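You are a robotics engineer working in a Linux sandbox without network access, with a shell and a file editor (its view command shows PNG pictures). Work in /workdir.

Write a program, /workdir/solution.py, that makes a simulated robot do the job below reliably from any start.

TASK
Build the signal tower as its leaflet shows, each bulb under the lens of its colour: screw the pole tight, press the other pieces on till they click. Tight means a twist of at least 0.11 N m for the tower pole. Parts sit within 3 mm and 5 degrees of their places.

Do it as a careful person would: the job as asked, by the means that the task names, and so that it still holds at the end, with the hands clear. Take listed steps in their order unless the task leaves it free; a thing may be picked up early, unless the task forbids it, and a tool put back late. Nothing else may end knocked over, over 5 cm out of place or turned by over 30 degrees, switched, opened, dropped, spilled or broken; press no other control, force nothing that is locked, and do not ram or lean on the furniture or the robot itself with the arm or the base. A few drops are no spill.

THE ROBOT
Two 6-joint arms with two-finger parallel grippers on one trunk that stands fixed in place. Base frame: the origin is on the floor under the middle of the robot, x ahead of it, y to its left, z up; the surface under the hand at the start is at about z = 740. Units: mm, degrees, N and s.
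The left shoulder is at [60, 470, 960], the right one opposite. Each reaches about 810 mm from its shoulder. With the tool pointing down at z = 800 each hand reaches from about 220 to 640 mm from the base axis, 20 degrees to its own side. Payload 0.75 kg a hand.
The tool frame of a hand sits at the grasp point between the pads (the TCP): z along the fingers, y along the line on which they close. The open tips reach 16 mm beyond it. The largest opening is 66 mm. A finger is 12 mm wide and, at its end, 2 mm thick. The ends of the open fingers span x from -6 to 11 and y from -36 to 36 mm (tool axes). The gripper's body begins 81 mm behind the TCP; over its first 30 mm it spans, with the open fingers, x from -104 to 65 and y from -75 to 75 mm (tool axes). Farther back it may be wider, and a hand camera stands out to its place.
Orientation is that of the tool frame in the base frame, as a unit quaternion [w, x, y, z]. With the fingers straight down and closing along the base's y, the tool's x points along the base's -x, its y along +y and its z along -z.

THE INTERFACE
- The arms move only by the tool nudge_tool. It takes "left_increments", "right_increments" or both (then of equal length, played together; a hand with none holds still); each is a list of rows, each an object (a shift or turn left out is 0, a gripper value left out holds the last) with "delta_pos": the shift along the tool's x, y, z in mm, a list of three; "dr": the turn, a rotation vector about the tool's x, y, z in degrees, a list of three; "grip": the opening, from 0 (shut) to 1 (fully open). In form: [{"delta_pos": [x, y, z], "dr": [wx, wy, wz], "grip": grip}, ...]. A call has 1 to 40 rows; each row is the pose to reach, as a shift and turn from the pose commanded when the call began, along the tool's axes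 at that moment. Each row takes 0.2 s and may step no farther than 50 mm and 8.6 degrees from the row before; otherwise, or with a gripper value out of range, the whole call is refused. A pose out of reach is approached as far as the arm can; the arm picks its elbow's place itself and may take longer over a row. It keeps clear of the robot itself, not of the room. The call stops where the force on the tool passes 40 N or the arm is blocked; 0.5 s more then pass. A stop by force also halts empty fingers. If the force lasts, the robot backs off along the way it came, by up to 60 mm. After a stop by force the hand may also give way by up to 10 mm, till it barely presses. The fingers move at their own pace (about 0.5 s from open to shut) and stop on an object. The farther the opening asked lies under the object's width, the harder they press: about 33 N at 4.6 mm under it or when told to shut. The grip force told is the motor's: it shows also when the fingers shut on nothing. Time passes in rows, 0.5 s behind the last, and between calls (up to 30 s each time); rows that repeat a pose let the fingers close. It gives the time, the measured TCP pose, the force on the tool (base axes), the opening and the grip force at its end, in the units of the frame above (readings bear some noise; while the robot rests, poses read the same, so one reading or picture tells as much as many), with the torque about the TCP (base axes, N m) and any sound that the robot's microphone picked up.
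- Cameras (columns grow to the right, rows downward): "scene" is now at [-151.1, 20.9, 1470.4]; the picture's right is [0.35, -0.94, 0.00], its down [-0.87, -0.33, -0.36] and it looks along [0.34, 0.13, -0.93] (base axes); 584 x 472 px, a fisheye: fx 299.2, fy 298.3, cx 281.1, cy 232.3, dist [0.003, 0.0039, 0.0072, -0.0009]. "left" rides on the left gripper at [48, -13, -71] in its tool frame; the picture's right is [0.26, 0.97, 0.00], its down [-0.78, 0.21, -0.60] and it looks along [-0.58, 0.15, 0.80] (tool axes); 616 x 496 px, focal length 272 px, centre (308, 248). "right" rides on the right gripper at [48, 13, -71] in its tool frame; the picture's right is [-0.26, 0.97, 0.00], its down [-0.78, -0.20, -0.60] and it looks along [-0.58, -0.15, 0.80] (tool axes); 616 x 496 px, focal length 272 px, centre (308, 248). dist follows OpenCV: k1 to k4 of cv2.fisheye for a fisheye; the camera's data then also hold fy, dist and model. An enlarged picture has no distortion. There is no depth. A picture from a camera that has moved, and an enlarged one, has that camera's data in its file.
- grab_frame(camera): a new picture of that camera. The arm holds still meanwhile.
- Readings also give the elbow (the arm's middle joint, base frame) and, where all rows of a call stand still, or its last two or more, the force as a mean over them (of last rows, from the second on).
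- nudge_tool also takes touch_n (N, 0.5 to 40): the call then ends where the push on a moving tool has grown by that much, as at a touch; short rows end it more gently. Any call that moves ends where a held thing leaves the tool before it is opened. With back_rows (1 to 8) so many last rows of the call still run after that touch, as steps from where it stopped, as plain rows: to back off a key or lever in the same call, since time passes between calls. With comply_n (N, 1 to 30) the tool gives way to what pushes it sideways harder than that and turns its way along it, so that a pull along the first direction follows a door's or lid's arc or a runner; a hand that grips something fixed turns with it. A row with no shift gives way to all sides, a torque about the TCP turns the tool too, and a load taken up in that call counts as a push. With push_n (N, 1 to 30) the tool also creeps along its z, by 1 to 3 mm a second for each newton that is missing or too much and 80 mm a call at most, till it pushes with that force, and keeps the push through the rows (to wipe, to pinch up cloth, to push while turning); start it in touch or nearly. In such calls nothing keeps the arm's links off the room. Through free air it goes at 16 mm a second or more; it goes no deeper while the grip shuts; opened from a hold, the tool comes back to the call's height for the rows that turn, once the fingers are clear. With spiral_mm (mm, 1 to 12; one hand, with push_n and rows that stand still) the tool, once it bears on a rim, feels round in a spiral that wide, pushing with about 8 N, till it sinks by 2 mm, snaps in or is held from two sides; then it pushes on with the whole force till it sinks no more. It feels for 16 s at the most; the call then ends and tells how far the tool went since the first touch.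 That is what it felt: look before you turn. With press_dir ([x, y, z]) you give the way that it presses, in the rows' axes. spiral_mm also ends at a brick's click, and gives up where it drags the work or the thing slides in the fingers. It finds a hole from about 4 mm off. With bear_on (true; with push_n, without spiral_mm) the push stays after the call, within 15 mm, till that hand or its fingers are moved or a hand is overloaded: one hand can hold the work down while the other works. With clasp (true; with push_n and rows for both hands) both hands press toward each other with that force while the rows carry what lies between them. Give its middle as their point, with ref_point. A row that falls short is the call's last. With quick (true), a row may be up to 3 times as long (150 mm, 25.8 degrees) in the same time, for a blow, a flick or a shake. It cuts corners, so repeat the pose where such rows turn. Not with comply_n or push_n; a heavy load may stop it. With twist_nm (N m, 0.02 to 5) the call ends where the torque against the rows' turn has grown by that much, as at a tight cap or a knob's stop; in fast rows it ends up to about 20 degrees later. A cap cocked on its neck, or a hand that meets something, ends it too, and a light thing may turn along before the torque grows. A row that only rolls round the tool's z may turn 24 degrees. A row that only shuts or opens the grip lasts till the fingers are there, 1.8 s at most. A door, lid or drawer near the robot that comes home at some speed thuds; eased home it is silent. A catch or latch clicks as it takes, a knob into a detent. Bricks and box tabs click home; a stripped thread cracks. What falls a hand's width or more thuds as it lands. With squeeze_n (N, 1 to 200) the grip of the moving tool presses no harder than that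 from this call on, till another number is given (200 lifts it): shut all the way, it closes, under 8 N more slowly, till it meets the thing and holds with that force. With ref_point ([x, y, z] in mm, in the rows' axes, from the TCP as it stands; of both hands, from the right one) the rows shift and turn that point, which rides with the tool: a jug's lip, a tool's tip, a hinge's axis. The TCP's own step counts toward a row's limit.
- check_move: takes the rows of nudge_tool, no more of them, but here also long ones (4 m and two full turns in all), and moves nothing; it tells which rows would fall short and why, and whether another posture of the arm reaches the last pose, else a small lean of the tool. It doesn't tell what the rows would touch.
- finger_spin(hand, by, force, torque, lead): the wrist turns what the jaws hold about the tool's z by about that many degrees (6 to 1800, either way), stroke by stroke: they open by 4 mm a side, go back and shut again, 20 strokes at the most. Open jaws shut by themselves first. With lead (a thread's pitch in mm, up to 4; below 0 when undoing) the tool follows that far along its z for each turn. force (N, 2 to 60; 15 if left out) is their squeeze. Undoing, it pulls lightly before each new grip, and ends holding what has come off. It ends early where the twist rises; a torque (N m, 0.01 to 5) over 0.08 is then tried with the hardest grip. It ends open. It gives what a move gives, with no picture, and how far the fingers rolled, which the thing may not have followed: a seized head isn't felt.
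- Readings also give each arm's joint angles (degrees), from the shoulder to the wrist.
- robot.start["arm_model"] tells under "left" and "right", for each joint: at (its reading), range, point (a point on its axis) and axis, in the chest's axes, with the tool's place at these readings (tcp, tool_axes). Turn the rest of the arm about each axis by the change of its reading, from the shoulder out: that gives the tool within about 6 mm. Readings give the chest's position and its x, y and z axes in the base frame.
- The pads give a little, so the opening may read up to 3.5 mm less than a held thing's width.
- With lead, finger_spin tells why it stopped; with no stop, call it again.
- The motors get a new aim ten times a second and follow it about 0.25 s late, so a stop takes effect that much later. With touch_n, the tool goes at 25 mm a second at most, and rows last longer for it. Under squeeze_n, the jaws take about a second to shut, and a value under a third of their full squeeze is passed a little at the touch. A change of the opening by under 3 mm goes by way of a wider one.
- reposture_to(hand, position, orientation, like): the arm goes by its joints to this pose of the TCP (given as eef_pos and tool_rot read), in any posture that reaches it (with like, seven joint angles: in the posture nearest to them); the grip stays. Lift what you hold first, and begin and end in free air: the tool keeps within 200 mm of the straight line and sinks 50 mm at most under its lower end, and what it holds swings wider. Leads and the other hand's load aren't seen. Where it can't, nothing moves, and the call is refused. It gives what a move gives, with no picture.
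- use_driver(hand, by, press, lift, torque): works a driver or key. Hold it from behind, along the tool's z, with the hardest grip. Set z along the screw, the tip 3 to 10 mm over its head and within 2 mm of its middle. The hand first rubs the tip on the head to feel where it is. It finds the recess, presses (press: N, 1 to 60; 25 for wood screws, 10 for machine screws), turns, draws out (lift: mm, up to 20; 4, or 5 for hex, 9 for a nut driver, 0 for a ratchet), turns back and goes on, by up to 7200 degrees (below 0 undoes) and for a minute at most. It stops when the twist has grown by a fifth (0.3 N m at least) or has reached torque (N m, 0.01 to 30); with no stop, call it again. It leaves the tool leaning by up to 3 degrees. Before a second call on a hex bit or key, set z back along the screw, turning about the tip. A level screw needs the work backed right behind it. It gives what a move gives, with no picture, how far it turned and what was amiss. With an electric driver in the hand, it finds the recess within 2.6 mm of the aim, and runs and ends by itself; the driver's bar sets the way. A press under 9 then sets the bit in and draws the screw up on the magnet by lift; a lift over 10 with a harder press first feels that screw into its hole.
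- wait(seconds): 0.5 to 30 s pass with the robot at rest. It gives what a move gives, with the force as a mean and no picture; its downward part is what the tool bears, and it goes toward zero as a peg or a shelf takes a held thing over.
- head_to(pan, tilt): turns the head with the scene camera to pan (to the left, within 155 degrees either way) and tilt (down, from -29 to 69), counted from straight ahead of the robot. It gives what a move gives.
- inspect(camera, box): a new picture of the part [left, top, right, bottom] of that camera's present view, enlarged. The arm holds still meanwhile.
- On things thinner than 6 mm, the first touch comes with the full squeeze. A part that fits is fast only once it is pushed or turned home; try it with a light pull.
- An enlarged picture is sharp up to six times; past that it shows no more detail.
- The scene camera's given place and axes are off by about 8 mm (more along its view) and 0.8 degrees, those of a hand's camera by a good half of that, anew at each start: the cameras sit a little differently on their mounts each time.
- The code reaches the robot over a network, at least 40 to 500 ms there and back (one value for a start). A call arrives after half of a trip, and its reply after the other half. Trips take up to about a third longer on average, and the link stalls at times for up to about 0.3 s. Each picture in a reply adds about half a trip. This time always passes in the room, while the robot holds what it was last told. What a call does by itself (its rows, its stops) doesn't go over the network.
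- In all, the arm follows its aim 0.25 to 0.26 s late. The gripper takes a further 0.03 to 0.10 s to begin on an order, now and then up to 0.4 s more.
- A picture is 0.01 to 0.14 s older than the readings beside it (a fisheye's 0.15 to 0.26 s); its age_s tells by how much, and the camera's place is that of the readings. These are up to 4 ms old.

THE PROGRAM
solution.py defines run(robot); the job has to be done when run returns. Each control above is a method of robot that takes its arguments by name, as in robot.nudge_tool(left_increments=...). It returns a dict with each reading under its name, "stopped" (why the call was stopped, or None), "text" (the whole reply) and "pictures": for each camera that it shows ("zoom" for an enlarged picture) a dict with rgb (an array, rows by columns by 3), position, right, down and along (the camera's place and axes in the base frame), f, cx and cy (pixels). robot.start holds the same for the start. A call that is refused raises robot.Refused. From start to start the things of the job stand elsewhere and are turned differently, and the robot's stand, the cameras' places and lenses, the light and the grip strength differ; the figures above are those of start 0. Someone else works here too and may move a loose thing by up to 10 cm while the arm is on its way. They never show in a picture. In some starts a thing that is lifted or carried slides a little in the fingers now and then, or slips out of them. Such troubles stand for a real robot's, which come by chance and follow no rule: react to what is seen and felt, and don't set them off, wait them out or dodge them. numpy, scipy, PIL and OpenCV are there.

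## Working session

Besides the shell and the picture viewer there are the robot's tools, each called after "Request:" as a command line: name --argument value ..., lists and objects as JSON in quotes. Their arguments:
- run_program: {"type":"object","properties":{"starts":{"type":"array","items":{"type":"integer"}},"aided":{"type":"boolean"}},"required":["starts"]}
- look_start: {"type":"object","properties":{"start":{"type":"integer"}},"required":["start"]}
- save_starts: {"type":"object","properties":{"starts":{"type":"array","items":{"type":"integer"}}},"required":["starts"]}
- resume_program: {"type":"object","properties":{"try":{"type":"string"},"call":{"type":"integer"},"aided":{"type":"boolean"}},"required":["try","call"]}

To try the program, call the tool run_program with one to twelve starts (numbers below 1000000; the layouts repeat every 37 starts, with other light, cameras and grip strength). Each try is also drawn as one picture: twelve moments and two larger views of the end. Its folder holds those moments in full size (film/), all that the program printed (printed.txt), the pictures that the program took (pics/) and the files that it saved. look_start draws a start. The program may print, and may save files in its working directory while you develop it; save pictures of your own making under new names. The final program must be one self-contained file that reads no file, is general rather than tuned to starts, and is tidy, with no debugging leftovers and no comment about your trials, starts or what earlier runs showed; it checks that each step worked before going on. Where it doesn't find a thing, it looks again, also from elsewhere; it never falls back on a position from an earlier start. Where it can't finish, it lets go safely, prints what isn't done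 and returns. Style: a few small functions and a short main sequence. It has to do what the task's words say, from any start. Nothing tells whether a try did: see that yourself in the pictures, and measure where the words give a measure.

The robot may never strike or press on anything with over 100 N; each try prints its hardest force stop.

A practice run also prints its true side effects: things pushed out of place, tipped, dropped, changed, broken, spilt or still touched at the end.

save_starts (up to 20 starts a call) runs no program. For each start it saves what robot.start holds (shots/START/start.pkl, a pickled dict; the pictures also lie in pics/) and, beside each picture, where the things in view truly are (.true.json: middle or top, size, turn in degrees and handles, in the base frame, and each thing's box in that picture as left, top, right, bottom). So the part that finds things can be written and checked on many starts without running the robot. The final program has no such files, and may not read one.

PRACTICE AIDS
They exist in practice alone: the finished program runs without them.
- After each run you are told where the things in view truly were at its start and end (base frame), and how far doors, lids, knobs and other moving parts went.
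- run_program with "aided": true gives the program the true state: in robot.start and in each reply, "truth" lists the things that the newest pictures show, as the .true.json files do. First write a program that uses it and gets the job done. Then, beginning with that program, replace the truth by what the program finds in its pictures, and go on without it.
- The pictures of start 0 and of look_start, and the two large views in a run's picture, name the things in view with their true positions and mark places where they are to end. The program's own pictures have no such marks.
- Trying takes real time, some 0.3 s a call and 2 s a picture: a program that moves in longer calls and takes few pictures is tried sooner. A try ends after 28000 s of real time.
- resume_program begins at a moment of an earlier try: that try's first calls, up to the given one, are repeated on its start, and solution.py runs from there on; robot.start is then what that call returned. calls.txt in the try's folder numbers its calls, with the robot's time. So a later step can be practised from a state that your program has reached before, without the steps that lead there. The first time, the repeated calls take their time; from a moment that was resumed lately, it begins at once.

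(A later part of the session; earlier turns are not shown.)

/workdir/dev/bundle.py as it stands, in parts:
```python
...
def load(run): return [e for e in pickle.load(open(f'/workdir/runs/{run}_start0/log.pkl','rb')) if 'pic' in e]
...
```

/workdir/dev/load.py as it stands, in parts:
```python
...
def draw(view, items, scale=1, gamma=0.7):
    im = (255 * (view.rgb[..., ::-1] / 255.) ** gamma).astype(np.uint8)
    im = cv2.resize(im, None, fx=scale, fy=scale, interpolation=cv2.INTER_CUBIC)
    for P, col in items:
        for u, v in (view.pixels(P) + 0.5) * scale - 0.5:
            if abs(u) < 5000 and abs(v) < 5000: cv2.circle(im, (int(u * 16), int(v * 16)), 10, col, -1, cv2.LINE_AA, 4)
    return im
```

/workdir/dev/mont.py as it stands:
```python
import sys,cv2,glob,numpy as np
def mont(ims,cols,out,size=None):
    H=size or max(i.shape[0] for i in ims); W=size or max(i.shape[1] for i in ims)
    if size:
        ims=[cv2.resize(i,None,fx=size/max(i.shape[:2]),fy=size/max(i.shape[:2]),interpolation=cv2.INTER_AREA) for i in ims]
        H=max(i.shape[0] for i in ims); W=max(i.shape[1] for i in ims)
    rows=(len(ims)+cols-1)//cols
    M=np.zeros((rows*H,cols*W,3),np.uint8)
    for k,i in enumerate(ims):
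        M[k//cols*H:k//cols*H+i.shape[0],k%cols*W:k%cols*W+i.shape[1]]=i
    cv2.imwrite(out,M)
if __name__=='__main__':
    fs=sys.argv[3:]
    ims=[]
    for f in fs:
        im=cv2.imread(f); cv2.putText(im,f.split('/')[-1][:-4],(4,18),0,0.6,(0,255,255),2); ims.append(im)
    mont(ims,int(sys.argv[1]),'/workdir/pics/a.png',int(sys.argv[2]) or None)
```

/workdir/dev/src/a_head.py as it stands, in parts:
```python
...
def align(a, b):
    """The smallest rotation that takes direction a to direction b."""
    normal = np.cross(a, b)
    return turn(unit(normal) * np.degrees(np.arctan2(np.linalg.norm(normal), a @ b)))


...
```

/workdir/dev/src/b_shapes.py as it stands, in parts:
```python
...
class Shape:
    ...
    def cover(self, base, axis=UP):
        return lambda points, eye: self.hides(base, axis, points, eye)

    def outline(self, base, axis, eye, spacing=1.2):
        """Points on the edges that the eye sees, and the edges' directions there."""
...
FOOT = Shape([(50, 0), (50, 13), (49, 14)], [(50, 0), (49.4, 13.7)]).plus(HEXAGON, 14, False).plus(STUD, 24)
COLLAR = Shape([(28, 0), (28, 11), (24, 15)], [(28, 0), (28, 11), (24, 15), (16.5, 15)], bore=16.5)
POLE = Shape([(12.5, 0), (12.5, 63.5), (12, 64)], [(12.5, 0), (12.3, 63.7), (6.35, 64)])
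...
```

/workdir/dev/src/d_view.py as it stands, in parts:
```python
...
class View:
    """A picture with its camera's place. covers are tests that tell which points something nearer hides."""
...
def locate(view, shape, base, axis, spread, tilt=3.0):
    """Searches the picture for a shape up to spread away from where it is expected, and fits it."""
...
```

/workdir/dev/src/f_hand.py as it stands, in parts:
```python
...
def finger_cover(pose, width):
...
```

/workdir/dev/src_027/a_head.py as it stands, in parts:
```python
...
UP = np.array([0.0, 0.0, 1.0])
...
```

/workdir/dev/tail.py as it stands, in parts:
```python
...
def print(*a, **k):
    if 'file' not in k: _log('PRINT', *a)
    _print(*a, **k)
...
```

```bash
cd /workdir; grep -n "MOUNT" runs/027_start1/log.txt | head -4; awk '/MOUNT  ?collar/{f=1} /MOUNT  ?housing/{f=0} f' runs/027_start1/log.txt | cut -c1-190 | grep -v level_by | grep -v "fit pole" | head -110
```

```text
87:#81 t148 c37 MOUNT  collar
125:#108 t222 c101 MOUNT  pole
235:#191 t387 c113 MOUNT  housing
293:#230 t459 c124 MOUNT  green bulb
#81 t148 c37 MOUNT  collar
#81 t148 c93 PICK  left collar R
#83 t182 c94    fit collar sc 0.65 moved [-5.1  0.6 -1. ] tilt 1.0 base [606.8 143.5 739. ] collar(609 142 740 t0)
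#84 t185 c94    settle l n1 miss [-0.4  1.2  1.6] lag [-0.4  3.9 -5.6]
#85 t185 c94    fit collar sc 0.66 moved [ 0.3  0.6 -0. ] tilt 0.2 base [609.  144.1 739.3] collar(609 142 740 t0)
#87 t189 c94    settle l n2 miss [-1.2  0.4  3.6] lag [1.4 2.4 1.9]
#88 t189 c95    fit collar sc 0.64 moved [-0.1 -0.1  0.3] tilt 0.0 base [608.7 144.1 739.5] collar(609 142 740 t0)
#89 t191 c95    settle l n1 miss [-1.3  0.1 -3. ] lag [ 0.3  2.5 -1.3]
#90 t191 c96    fit collar sc 0.65 moved [ 0.1 -0.1 -0. ] tilt 0.0 base [608.9 144.  739.5] collar(609 142 740 t0)
#91 t193 c96    settle l n1 miss [-0.  -0.7 -0.9] lag [ 0.3  1.6 -2.2]
#92 t195 c96    grip l 0 w 54.4 gf 33.4 read [610.1 143.9 760.9]
#93 t196 c96    glide l miss [1.6 0.  7.4] turn [-0.2 -0.9 -0. ]
#94 t196 c96    fit collar sc 0.62 moved [0.1 1.  0.1] tilt 0.3 base [607.5 144.7 767. ] collar(608 143 767 t1)
#94 t196 c96 PUT_ON  left 16
#96 t199 c96    DRIFT [ 0.2  0.3 -0.4] [ 0.1 -0.2 -0. ]
#96 t199 c97    fit collar sc 0.65 moved [ 0.3  0.4 -0.3] tilt 0.1 base [423.7  37.4 797. ] collar(423 34 798 t1)
#96 t199 c98    fit foot sc 0.55 moved [-0.4  0.4 -0.9] tilt 0.5 base [420.5  36.8 737.6] foot(419 35 740 t0)
#98 t205 c98    settle l n2 miss [-1.2  0.8  0.5] lag [-2.   2.8 -6.9]
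#99 t205 c98    fit collar sc 0.69 moved [ 0.1  0.5 -0.1] tilt 0.3 base [421.5  36.  773. ] collar(421 32 774 t1)
#99 t205 c99    fit foot sc 0.46 moved [-0.3  1.3  0.2] tilt 0.6 base [419.8  37.3 737.8] foot(419 35 740 t0)
#102 t213 c99    settle l n3 miss [-0.4  0.6 -1.1] lag [-1.4  2.7 -7.4]
#103 t213 c99    fit collar sc 0.71 moved [ 0.2  0.4 -0.3] tilt 0.2 base [420.6  37.7 765.6] collar(420 34 767 t1)
#103 t213 c99    fit foot sc 0.46 moved [ 0.2 -0.1 -0.1] tilt 0.1 base [420.2  37.7 737.8] foot(419 35 740 t0)
#104 t216 c99    press l 0N read [421.   37.2 773.9] held [420.6  37.8 752.4] F [ 1.9 -2.3  5.1] T [0.16, 0.26, -0.01]
#104 t216 c99 PRESS_HOME left -> True collar(420 34 767 t1) foot(419 35 740 t0)
#106 t219 c99    grip l 1 w 66.3 gf 0.1 read [421.   38.2 774.3]
#107 t219 c100    fit collar sc 0.71 moved [0.3 1.  0.6] tilt 0.7 base [420.6  38.8 752.4] collar(420 35 754 t0)
#107 t219 c101    fit foot sc 0.53 moved [-0.3  0.2  0.1] tilt 0.2 base [419.9  38.  737.9] foot(419 35 740 t0)
#107 t219 c101 SEAT_MISS left collar -> [0.6 0.7 0.4] collar(420 35 754 t0) foot(419 35 740 t0)
#108 t222 c101    glide l miss [-0.5  0.3  1. ] turn [-0.4 -0.2 -0. ]
#108 t222 c101 MOUNT  pole
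#108 t222 c101 PICK  left pole R
#110 t225 c101    DRIFT [ 0.  -0.4 -0.5] [0.1 0.  0.1]
#111 t228 c101    settle l n1 miss [-0.3 -0.6  1.1] lag [-0.6  2.9 -6.5]
#112 t228 c101    DRIFT [-0.3 -0.4  0. ] [ 0. -0.  0.]
#113 t231 c102    settle l n1 miss [-1.5 -1.2 -0.9] lag [-1.8  2.2 -7.4]
#114 t231 c102    DRIFT [-0.8  0.4 -1.1] [ 0.1  0.1 -0.1]
#115 t233 c103    settle l n1 miss [-2.2 -0.1 -0.8] lag [-3.5  1.7 -6.9]
#117 t236 c103    settle l n1 miss [0.5 1.  0.9] lag [-2.7  2.8 -6. ]
#118 t237 c103    grip l 0 w 23.9 gf 32.9 read [527.  190.2 781.4]
#119 t239 c103    glide l miss [0.2 0.9 2.6] turn [-0.  -0.5 -0.1]
#120 t239 c104 PUT_ON  left 0
#122 t243 c104    DRIFT [ 0.1 -0.  -0.7] [ 0.  -0.2 -0.1]
#122 t243 c105    fit tower sc 0.57 moved [ 0.3 -2.3 -1.6] tilt 0.4 base [420.   35.8 736.3] foot(419 35 740 t0)
#123 t246 c105    settle l n1 miss [1.5 1.2 0.3] lag [-1.8  1.7 -5.5]
#124 t246 c106    fit tower sc 0.60 moved [0.5 1.1 2.2] tilt 0.6 base [421.1  37.  738.6] foot(419 35 740 t0)
#126 t252 c106    settle l n2 miss [0.6 0.4 1.2] lag [-0.3  2.8 -5.3]
#127 t252 c107    fit tower sc 0.60 moved [-0.1  0.3  0.1] tilt 0.5 base [421.8  37.1 738.7] foot(419 35 740 t0)
#128 t254 c107    press l 0N read [421.7  36.7 814.8] held [422.3  36.2 772.9] F [-3.2  3.6  6.2] T [0.26, 0.21, 0.03]
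#129 t256 c107    press l 3N read [421.6  36.8 814.5] held [422.2  36.3 772.6] F [ 0.5 -0.8  8.4] T [0.14, 0.07, -0.01]
#130 t257 c107    press l 7N read [420.   37.6 810.8] held [420.2  37.5 768.9] F [-7.5  8.8  9.8] T [-0.08, -0.45, 0.0]
#130 t257 c107 PRESS_HOME left -> True pole(421 34 777 t2) foot(419 35 740 t0)
#132 t260 c107    grip l 1 w 65.7 gf 0.0 read [419.6  37.  810.1]
#133 t262 c107    glide l miss [ 0.  -0.3  3.4] turn [-0.6 -0.2  0.1]
#133 t262 c107 SCREW_TIGHT 
#133 t262 c107 SIGHT_TOWER  left 0 20
#135 t264 c107    DRIFT [-0.3  0.3 -0.5] [ 0.1 -0.1 -0. ]
#135 t264 c108    fit tower sc 0.54 moved [ 1.4 -0.3 -0.8] tilt 1.5 base [423.4  35.8 739.2] foot(419 35 740 t0)
#137 t270 c108    settle l n2 miss [-0.2 -0.7 -1.3] lag [-1.3  2.4 -6.1]
#138 t270 c109    fit tower sc 0.61 moved [ 0.9  0.4 -0.2] tilt 0.9 base [420.9  36.7 738.2] foot(419 35 740 t0)
#138 t270 c109 SEAT_MISS left pole 3.500 -> [-0.7 -0.1  7. ] pole(419 35 771 t0) foot(419 35 740 t0)
#140 t275 c110    settle l n2 miss [-0.7  0.2 -0.5] lag [-1.1  2.6 -7.1]
#141 t275 c111    fit tower sc 0.61 moved [-0.4  0.6  0.2] tilt 0.6 base [421.9  37.5 738.4] foot(419 35 740 t0)
#141 t275 c111 SEAT_MISS left pole 7.000 -> [-0.9 -0.1  7.3] pole(419 35 771 t0) foot(419 35 740 t0)
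#144 t284 c111    settle l n3 miss [0.2 0.2 0.9] lag [-0.6  2.2 -3.2]
#145 t284 c112    fit tower sc 0.63 moved [-0.5 -0.3  0.5] tilt 0.4 base [422.2  37.  738.9] foot(419 35 740 t0)
#145 t284 c112 SEAT_MISS left pole 7.341 -> [-1.5  0.6  6.7] pole(419 35 771 t0) foot(419 35 740 t0)
#146 t287 c112    roll l -150 -> -150 lag -0.8 read [422.6  38.4 810.6] F [-1.8  3.3  1.8] T [0.05, -0.03, -0.03]
#147 t289 c112    grip l 0 w 23.8 gf 33.1 read [420.9  37.9 808.4]
#148 t291 c112    press l 10N read [420.8  38.1 808.3] held [422.4  37.5 764.5] F [-1.1 -0.3 10.9] T [-0.22, -0.35, 0.03]
#149 t295 c112    roll l 270 -> 120 lag 1.0 read [418.6  37.4 806. ] F [-7.5  4.7  7.5] T [-0.35, -0.25, 0.05]
#150 t297 c112    press l 0N read [418.6  37.3 806.2] held [418.9  39.4 762.5] F [-15.7  16.7   0.2] T [-0.46, -0.32, -0.01]
#151 t299 c112    grip l 0.65 w 42.5 gf 0.0 read [418.4  37.3 805.4]
#152 t302 c112    roll l -270 -> -150 lag -0.5 read [421.2  39.  804.9] F [-2.7  1.9 -0.7] T [-0.26, -0.11, 0.02]
#153 t304 c112    grip l 0 w 23.5 gf 32.9 read [419.8  38.5 805.2]
#154 t305 c112    press l 10N read [419.6  38.6 804.5] held [420.9  38.2 760.7] F [-1.9 -0.9  9.7] T [-0.09, -0.5, 0.03]
#155 t310 c112    roll l 270 -> 120 lag 0.9 read [417.2  38.8 802.2] F [-2.8  0.8  6.4] T [-0.22, -0.16, 0.03]
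#156 t312 c112    press l 0N read [418.2  39.2 802.4] held [418.3  41.5 758.7] F [-9.5  9.1 -0.7] T [-0.11, 0.0, 0.01]
#157 t314 c112    grip l 0.65 w 42.8 gf 0.0 read [417.8  39.3 801.3]
#158 t317 c112    roll l -270 -> -150 lag -0.6 read [421.7  40.1 803.1] F [ 7.9 -8.6  0.9] T [0.18, 0.27, 0.01]
#159 t318 c112    grip l 0 w 23.6 gf 33.1 read [420.   38.7 803. ]
#160 t320 c112    press l 10N read [419.9  38.8 802.9] held [421.3  38.5 759.1] F [-9.   8.8  5.9] T [-0.18, -0.55, 0.01]
#161 t324 c112    roll l 270 -> 120 lag 0.6 read [420.1  39.7 800.2] F [ 5.4 -7.1  5.5] T [0.26, 0.06, 0.03]
#162 t326 c112    press l 0N read [420.   39.6 800.2] held [420.3  41.8 756.5] F [ 1.5 -2.9 -0.3] T [0.1, 0.11, 0.06]
#163 t328 c112    grip l 0.65 w 42.8 gf 0.0 read [420.4  39.8 800.3]
#164 t331 c112    roll l -270 -> -150 lag -0.7 read [421.1  40.9 800.3] F [ 6.3 -7.6  0.4] T [0.14, 0.18, 0.01]
#165 t332 c112    grip l 0 w 23.7 gf 32.7 read [419.2  39.5 800.2]
#166 t334 c112    press l 10N read [419.   39.7 799.8] held [420.2  39.5 756. ] F [ 3.3 -4.4  8.5] T [-0.17, -0.08, -0.02]
#167 t339 c112    roll l 270 -> 120 lag 0.5 read [418.2  40.2 797.6] F [-1.9 -0.2  7.6] T [-0.04, -0.1, 0.05]
#168 t341 c112    press l 0N read [418.3  40.  798. ] held [418.4  42.5 754.3] F [-16.6  18.4  -0.7] T [-0.36, -0.18, 0.03]
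#169 t343 c112    grip l 0.65 w 42.5 gf 0.0 read [418.4  40.1 798. ]
#170 t346 c112    roll l -270 -> -150 lag -0.5 read [420.3  40.9 797.3] F [ 2.1 -3.7 -1.1] T [-0.01, 0.02, -0.01]
#171 t348 c112    grip l 0 w 23.6 gf 33.1 read [418.9  40.4 797.6]
#172 t350 c112    press l 10N read [419.   40.6 797.3] held [420.2  40.5 753.5] F [  9.2 -12.3  10. ] T [0.37, 0.11, 0.02]
#173 t354 c112    roll l 270 -> 120 lag 0.4 read [418.9  41.1 795.4] F [ 3.6 -6.8  5.4] T [0.2, 0.16, 0.04]
#174 t356 c112    press l 0N read [418.8  41.1 795.7] held [418.9  43.6 752. ] F [-12.5  15.2  -0.9] T [-0.4, -0.24, 0.07]
#175 t359 c112    grip l 0.65 w 42.7 gf 0.1 read [418.9  41.2 795.7]
#176 t362 c112    roll l -270 -> -150 lag -0.3 read [421.   40.2 797.3] F [ 7.  -7.8 -2. ] T [0.09, 0.09, 0.02]
#177 t364 c112    grip l 0 w 23.8 gf 33.4 read [419.8  39.7 797.3]
#178 t365 c112    press l 10N read [419.9  39.9 797.3] held [421.2  39.8 753.5] F [-11.8  14.    3.8] T [-0.29, -0.57, 0.0]
#179 t368 c112    !!  stopped in row 8 (left hand): the torque grew by the amount asked; the []
#179 t368 c112    roll l 270 -> -47 lag 0.0 read [420.   42.2 796. ] F [-2.8  4.3  0.9] T [-0.38, -0.07, -0.21]
#180 t369 c112    press l 8N read [419.8  42.2 795.9] held [418.   41.3 752.1] F [ 11.9 -13.    6.9] T [0.17, 0.32, -0.14]
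#181 t371 c112    roll l 10 -> -37 lag 2.7 read [420.4  42.7 795.8] F [  8.5 -10.9   7.2] T [0.04, 0.22, 0.35]
#182 t372 c112    press l 13N read [420.5  43.  795.9] held [418.6  42.2 752.1] F [0.5 0.  5.9] T [-0.18, -0.31, 0.32]
#183 t374 c112    roll l 10 -> -27 lag 2.7 read [420.5  43.2 795.7] F [-6.1  8.1  4.9] T [-0.26, -0.25, 0.37]
#184 t375 c112    press l 18N read [420.6  43.3 795.6] held [418.5  42.7 751.9] F [-8.3 10.2  7.6] T [-0.41, -0.26, 0.28]
#185 t377 c112    roll l 10 -> -17 lag 2.5 read [420.6  43.6 795.4] F [-8.5 10.6  7.2] T [-0.25, -0.27, 0.25]
#186 t379 c112    press l 0N read [420.4  43.3 796.8] held [418.   43.4 753.1] F [-6.1  8.  -2.1] T [0.07, 0.11, 0.02]
#187 t381 c112    grip l 1 w 65.9 gf 0.0 read [420.9  41.6 796.6]
```

```bash
cd /workdir; cat dev/load.py; ls runs/027_start1 | grep -v "^fit" | head -20; ls runs/027_start1/pics | head -8; ls runs/027_start1/pics | wc -l; ls dev | head -60
```

```text
import pickle,sys,glob,os,time
for f in sorted(glob.glob('/workdir/dev/src/*.py')): exec(compile(open(f).read(),f,'exec'))
sys.path.insert(0,'/workdir/dev'); from mont import mont
np.set_printoptions(suppress=True,precision=1,linewidth=220)
TN={'foot':'tower foot','collar':'foot collar','pole':'tower pole','housing':'terminal housing','buzzer':'tower buzzer','cover':'top cover'}
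def truth_of(n):
    T=pickle.load(open(f'/workdir/shots/{n%37}/T.pkl','rb'))
    return {p.name:on_table(T[TN.get(p.name,p.name)]['centre']) for p in PARTS if TN.get(p.name,p.name) in T}
def draw(view, items, scale=1, gamma=0.7):
    im = (255 * (view.rgb[..., ::-1] / 255.) ** gamma).astype(np.uint8)
    im = cv2.resize(im, None, fx=scale, fy=scale, interpolation=cv2.INTER_CUBIC)
    for P, col in items:
        for u, v in (view.pixels(P) + 0.5) * scale - 0.5:
            if abs(u) < 5000 and abs(v) < 5000: cv2.circle(im, (int(u * 16), int(v * 16)), 10, col, -1, cv2.LINE_AA, 4)
    return im
calls.txt
film
film.png
find0006.jpg
find0008.jpg
log.txt
moves.pkl
pics
printed.txt
solution.py
views.pkl
000_left.json
000_left.png
000_right.json
000_right.png
000_scene.json
000_scene.png
005_zoom.json
005_zoom.png
278
act0.py
act1.py
base.py
build.sh
bundle.py
bundle2.py
c1.py
c2.py
c3.py
col.py
det.py
e1.py
e2.py
e3.py
e4.py
e5.py
e6.py
e7.py
e8.py
fric.py
hov.py
lib0.py
load.py
m0.py
mont.py
obs.pkl
plansim.py
res.py
src
src_026
src_027
survey_exp.py
t1.py
tags.py
tail.py
vis0.py
x1.py
x2.py
x3.py
```

```bash
cd /workdir; cat > /tmp/collar_chk.py <<'EOF'
exec(open('/workdir/dev/load.py').read())
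import json,re
from PIL import Image
ims=[]
for k in range(10):
    d=f'/workdir/runs/027_start{k}'
    V=pickle.load(open(d+'/views.pkl','rb'))
    log=open(d+'/log.txt').read().splitlines()
    ns=[int(l.split()[0][1:]) for l in log if 'SEAT_MISS' in l and ' pole' in l.split('->')[0]]
    for n in (ns[-2],ns[-1]):
        v=[x for x in V if x['n']==n and x['name'] in('tower','foot')][-1]
        c=[f for f in glob.glob(d+'/pics/*_zoom.json')]
        f=d+'/pics/%03d_zoom'%n
        if not os.path.exists(f+'.json'): print('no',f); continue
        j=json.load(open(f+'.json'))
        if k==0 and n==ns[-1]: print(j.keys())
        pic=dict(rgb=np.array(Image.open(f+'.png').convert('RGB')),f=j['f'],cx=j['cx'],cy=j['cy'])
        out=[]
        for withpole in (0,1):
            view=View(pic,(v['eye'],v['axes']),[finger_cover(v['pose'],v['width'])])
            base,axis,_=v['fit']
            pole=[x for x in V if x['n']==n and x['name']=='pole'][-1]['fit']
            if withpole: view.covers.append(POLE.cover(pole[0],pole[1]))
            fc=locate(view,COLLAR,base+14*axis,axis,8)
            view.covers.append(COLLAR.cover(fc.base,fc.axis))
            ft=locate(view,FOOT,base,axis,8,1.0)
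            miss=align(ft.axis,UP)@(fc.base-ft.base)-14*UP
            ray=fc.base-view.eye
            out.append('%s -> %.1f ray %.1f sc %.2f %.2f'%(miss,np.linalg.norm(miss),np.linalg.norm(miss-ray*miss[2]/ray[2]),fc.score,ft.score))
        print(k,n,*out,sep=' | ')
    ims.append(draw(view,[(COLLAR.outline(fc.base,fc.axis,view.eye)[0],(255,0,255))]))
    print('    ',[re.findall(r'(?:foot collar|tower foot)[^\n]{0,60}',open(d+'/printed.txt').read())][0][-2:])
for i,im in enumerate(ims): cv2.imwrite('/tmp/cc%d.png'%i,im)
EOF
python /tmp/collar_chk.py 2>&1 | head -50; python dev/mont.py 4 400 /tmp/cc[0-7].png
```

```text
0 | 101 | [ 1.  -0.3  0.7] -> 1.2 ray 1.2 sc 0.48 0.45 | [ 1.  -0.3  0.7] -> 1.2 ray 1.2 sc 0.60 0.61
no /workdir/runs/027_start0/pics/146_zoom
     []
1 | 145 | [ -6.8 -15.4 -10. ] -> 19.6 ray 16.0 sc 0.05 0.09 | [ -1.3 -18.7  -4.6] -> 19.3 ray 17.4 sc 0.07 0.08
no /workdir/runs/027_start1/pics/190_zoom
     []
no /workdir/runs/027_start2/pics/088_zoom
no /workdir/runs/027_start2/pics/133_zoom
     []
no /workdir/runs/027_start3/pics/154_zoom
no /workdir/runs/027_start3/pics/199_zoom
     []
no /workdir/runs/027_start4/pics/127_zoom
no /workdir/runs/027_start4/pics/172_zoom
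     []
5 | 129 | [ 3.1  1.2 -5.2] -> 6.2 ray 2.7 sc 0.51 0.29 | [ 3.1  1.2 -5.2] -> 6.2 ray 2.7 sc 0.64 0.39
no /workdir/runs/027_start5/pics/174_zoom
     []
no /workdir/runs/027_start6/pics/114_zoom
no /workdir/runs/027_start6/pics/159_zoom
     []
no /workdir/runs/027_start7/pics/095_zoom
no /workdir/runs/027_start7/pics/154_zoom
     []
no /workdir/runs/027_start8/pics/177_zoom
no /workdir/runs/027_start8/pics/222_zoom
     []
no /workdir/runs/027_start9/pics/165_zoom
no /workdir/runs/027_start9/pics/210_zoom
     []
```

```bash
cd /workdir; grep -n "inspect" runs/027_start0/calls.txt | head -5; ls runs/027_start0/pics/*.png | sed -n '4,16p' | xargs -n1 basename | xargs; grep -h " fit " runs/027_start0/log.txt | cut -d' ' -f1 | uniq | head -14 | xargs; head -5 runs/027_start0/calls.txt | cut -c1-150; tail -5 runs/027_start0/printed.txt | cut -c1-400; cat runs/027_start0/pics/005_zoom.json
```

```text
4:4 9.1 s inspect
5:5 9.5 s inspect
6:6 9.7 s inspect
8:8 20.4 s inspect
10:10 24.9 s inspect
005_zoom.png 006_zoom.png 007_zoom.png 010_zoom.png 012_zoom.png 016_zoom.png 018_zoom.png 021_zoom.png 032_zoom.png 035_zoom.png 039_zoom.png 042_zoom.png 045_zoom.png
#8 #10 #13 #15 #17 #26 #28 #31 #34 #36 #40 #42 #44 #47
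1 4.6 s nudge_tool
2 7.7 s nudge_tool
3 9.0 s head_to
4 9.1 s inspect
5 9.5 s inspect
Trouble: the foot is not where it was.
The signal tower is built.
{"position": [-128.9, -0.0, 1487.0], "right": [-0.0006, -1.0, 0.0], "down": [-0.8196, 0.0005, -0.573], "along": [0.573, -0.0004, -0.8196], "f": 912.8, "cx": 722.9, "cy": 395.2, "age_s": 0.193}
```

```bash
cd /workdir; cat >> dev/load.py <<'EOF'
def picture_of(d,n):
    import json
    from PIL import Image
    calls=[int(l.split()[0]) for l in open(d+'/calls.txt') if 'inspect' in l]
    f=sorted(glob.glob(d+'/pics/*_zoom.json'),key=lambda s:int(os.path.basename(s).split('_')[0]))[calls.index(n)][:-5]
    j=json.load(open(f+'.json')); j['rgb']=np.array(Image.open(f+'.png').convert('RGB')); return j
EOF
python - <<'EOF'
s=open('/tmp/collar_chk.py').read()
a=s.index("        c=[f for f"); b=s.index("        out=[]")
s=s[:a]+"        pic=picture_of(d,n)\n"+s[b:]
s=s.replace("    print('    ',[re.findall","    #print('    ',[re.findall")
open('/tmp/collar_chk.py','w').write(s)
EOF
python /tmp/collar_chk.py 2>&1 | head -50; python dev/mont.py 4 400 /tmp/cc[0-7].png
```

```text
0 | 101 | [ 0.2 -0.3 -0. ] -> 0.4 ray 0.4 sc 0.58 0.60 | [ 0.2 -0.3 -0. ] -> 0.4 ray 0.4 sc 0.75 0.84
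0 | 146 | [ 0.8 -0.6  0.1] -> 1.0 ray 1.0 sc 0.57 0.59 | [ 0.8 -0.6  0.1] -> 1.0 ray 1.0 sc 0.73 0.84
1 | 145 | [0.4 0.5 0.1] -> 0.6 ray 0.6 sc 0.49 0.51 | [0.4 0.5 0.1] -> 0.7 ray 0.7 sc 0.63 0.63
1 | 190 | [ 2.7 -2.3  0.4] -> 3.6 ray 3.8 sc 0.52 0.57 | [ 2.7 -2.3  0.4] -> 3.6 ray 3.8 sc 0.68 0.78
2 | 88 | [-0.7  1.4  1.3] -> 2.1 ray 1.2 sc 0.48 0.44 | [-0.6  1.4  1.3] -> 2.0 ray 1.2 sc 0.61 0.58
2 | 133 | [0.2 0.4 0.5] -> 0.7 ray 0.5 sc 0.49 0.56 | [0.2 0.4 0.5] -> 0.7 ray 0.5 sc 0.63 0.81
3 | 154 | [ 1.2  0.4 -0.4] -> 1.3 ray 1.1 sc 0.53 0.49 | [ 1.2  0.5 -0.4] -> 1.4 ray 1.2 sc 0.65 0.62
3 | 199 | [ 3.3  0.9 -0.1] -> 3.4 ray 3.3 sc 0.52 0.55 | [ 3.2  0.8 -0.1] -> 3.4 ray 3.3 sc 0.64 0.77
4 | 127 | [ 0.4 -0.4 -0.3] -> 0.6 ray 0.6 sc 0.56 0.45 | [ 0.4 -0.4 -0.3] -> 0.6 ray 0.6 sc 0.70 0.59
4 | 172 | [ 0.7 -0.3 -0.2] -> 0.8 ray 0.7 sc 0.54 0.47 | [ 0.7 -0.3 -0.2] -> 0.7 ray 0.7 sc 0.69 0.60
5 | 129 | [ 0.3 -1.   0.5] -> 1.2 ray 1.2 sc 0.51 0.52 | [ 0.3 -0.9  0.4] -> 1.1 ray 1.1 sc 0.66 0.66
5 | 174 | [ 2.3 -1.5  0.2] -> 2.7 ray 2.8 sc 0.52 0.58 | [ 2.3 -1.5  0.2] -> 2.7 ray 2.8 sc 0.68 0.80
6 | 114 | [-0.5  1.4  0.1] -> 1.5 ray 1.5 sc 0.52 0.56 | [-0.5  1.4  0.1] -> 1.5 ray 1.5 sc 0.67 0.78
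6 | 159 | [-0.3  1.2  0.3] -> 1.2 ray 1.2 sc 0.51 0.55 | [-0.3  1.2  0.3] -> 1.2 ray 1.2 sc 0.66 0.79
7 | 95 | [ 1.7 -0.8 -0. ] -> 1.8 ray 1.8 sc 0.50 0.59 | [ 1.7 -0.8 -0. ] -> 1.9 ray 1.8 sc 0.64 0.82
7 | 154 | [ 1.3 -1.1  0.1] -> 1.7 ray 1.8 sc 0.50 0.61 | [ 1.3 -1.1  0.1] -> 1.7 ray 1.8 sc 0.64 0.83
8 | 177 | [ 1.   0.4 -0.1] -> 1.1 ray 1.0 sc 0.52 0.58 | [ 1.   0.4 -0.1] -> 1.1 ray 1.0 sc 0.66 0.78
8 | 222 | [0.8 0.3 0. ] -> 0.9 ray 0.9 sc 0.51 0.60 | [0.8 0.4 0. ] -> 0.9 ray 0.9 sc 0.66 0.84
9 | 165 | [ 1.9 -0.2  0.1] -> 1.9 ray 2.0 sc 0.51 0.57 | [ 1.9 -0.2  0.1] -> 1.9 ray 2.0 sc 0.67 0.81
9 | 210 | [2.4 0.2 0.2] -> 2.4 ray 2.5 sc 0.47 0.57 | [2.4 0.2 0.2] -> 2.4 ray 2.5 sc 0.62 0.82
```

```bash
cd /workdir; grep -h "thud\|left the tool\|leaves\|slip" -B4 -A2 runs/02[5-7]_start*/log.txt | cut -c1-220 | grep -v level_by | head -50; cat /tmp/sl.py | head -30
```

```text
#346 t641 c82 PUT_BACK  left
#346 t641 c82 SET_DOWN  left [421.5 134.4 740. ] R
#347 t642 c82    !! stopped in row 4 (left hand): the force on the tool passed its limit at 40 N (the readings are from after the stop); the commanded pose is now the measured one ['heard: pop', 'stopped in row 4 (left h
#347 t642 c82 PRINT Not mounted: housing, green bulb, green lens, amber bulb, amber lens, red bulb, red lens, buzzer, cover
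#348 t648 c82    !! None ['heard: thud, thud, thud, thud']
#348 t648 c82 END
--
#259 t513 c60    grip l 0 w 48.1 gf 4.8 read [289.   39.4 831.2]
#260 t514 c60    press l 3N read [289.1  39.1 831. ] held [288.7  39.7 803.5] F [-4.3  7.   4.5] T [-0.01, 0.09, -0.02]
#261 t516 c60    press l 6N read [288.9  39.  830.1] held [288.5  39.6 802.6] F [-2.4  0.8  7.5] T [0.25, 0.07, -0.04]
#262 t517 c60    press l 9N read [289.1  39.5 828.9] held [288.7  40.1 801.4] F [ 1.1 -5.4  6.8] T [0.13, 0.08, 0.05]
#263 t519 c60    !! stopped in row 3 (left hand): the held thing left the tool; the commanded pose is now the measured one ['stopped in row 3 (left hand): the held thing left the tool; the commanded pose is now the measu
#263 t519 c60 PRINT Trouble: the left arm was stopped: stopped in row 3 (left hand): the held thing left the tool; the commanded pose is now the measured one
#263 t519 c60 RECOVER 
#264 t520 c60 PUT_BACK  left
--
#345 t624 c104    glide r miss [4.9 1.7 9. ] turn [ 0.6 -1.3 -0.1]
#346 t624 c104    DRIFT [1.3 0.5 1.2] [ 0.  -0.1 -0. ]
#346 t624 c105    fit buzzer sc 0.74 moved [-0.6  0.2  1.2] tilt 0.1 base [509.4 -32.7 767.9] buzzer(509 -34 767 t1)
#346 t624 c105 PUT_ON  right 28
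#347 t627 c105    !!  stopped in row 8 (right hand): the held thing left the tool; the comma ['heard: thud']
#347 t627 c105 PRINT Trouble: the right arm was stopped: stopped in row 8 (right hand): the held thing left the tool; the commanded pose is now the measured one.
#347 t627 c105 EMPTY_HANDS 
#349 t630 c105    glide l miss [ 2.  -3.8  1.2] turn [ 1.2  0.2 -0.1]
--
#417 t776 c150    fit buzzer sc 0.41 moved [-0.3 -0.2  0.3] tilt 0.2 base [475.5 -13.6 763.8] buzzer(474 -15 760 t178)
#417 t776 c150    fit buzzer sc 0.39 moved [-0.4 -0.6  5.9] tilt 0.9 base [475.4 -13.7 758.3] buzzer(474 -15 760 t178)
#417 t776 c151    fit buzzer sc 0.31 moved [-0.7 -0.3  0.3] tilt 1.6 base [475.1 -14.2 741.8] buzzer(474 -15 760 t178)
#417 t776 c151 PUT_ON  right 36
#418 t780 c151    !!  stopped in row 8 (right hand): the held thing left the tool; the comma []
#418 t780 c151 PRINT Trouble: the right arm was stopped: stopped in row 8 (right hand): the held thing left the tool; the commanded pose is now the measured one.
#418 t780 c151 EMPTY_HANDS 
#420 t783 c151    glide l miss [ 1.2 -3.3  1.2] turn [ 1.  -0.3 -0.2]
--
#505 t1106 c176    !!   ['heard: pop, snap']
#505 t1106 c176    press l 0N read [ 366.6  -27.4 1033.9] held [ 366.2  -26.8 1013.3] F [0.1 0.1 4.1] T [0.43, 0.15, 0.0]
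#505 t1106 c176 PRESS_HOME left -> True cover(369 -29 1010 t1) foot(368 -28 740 t0)
#507 t1108 c176    grip l 1 w 65.9 gf 0.3 read [ 366.5  -27.  1033.9]
#508 t1110 c176    !!   ['heard: thud']
#508 t1110 c176    glide l miss [  9.3 -16.1  11.2] turn [-0.5 -0.2 -0.2]
#508 t1110 c176 MAKE_FAST 
import re,glob
for f in sorted(glob.glob('runs/02[4-7]_start*/log.txt'),key=lambda f:(int(f.split('start')[1].split('/')[0]),f)):
    ev=[];n=0;holding=False;cur=None
    for l in open(f):
        m=re.search(r' PICK +(\w+) (.*) R',l)
        if m: n+=1;cur=m.group(2);holding=False
        if re.search(r'grip \w 0 ',l): holding=True
        if re.search(r'grip \w 1 |PRESS_HOME| press ',l): holding=False
        m=re.search(r'fit (\w+) sc ([\d.]+) moved \[ *(\S+) +(\S+) +([^\] ]+)',l)
        if m and holding and m.group(1) not in('tower','foot') and float(m.group(2))>0.45 and float(m.group(5))<-2.6: ev.append((cur,float(m.group(5))))
        if 'left the tool' in l and 'PRINT' not in l: ev.append((cur,'OUT'))
    print(f[5:-8],n,ev)
```

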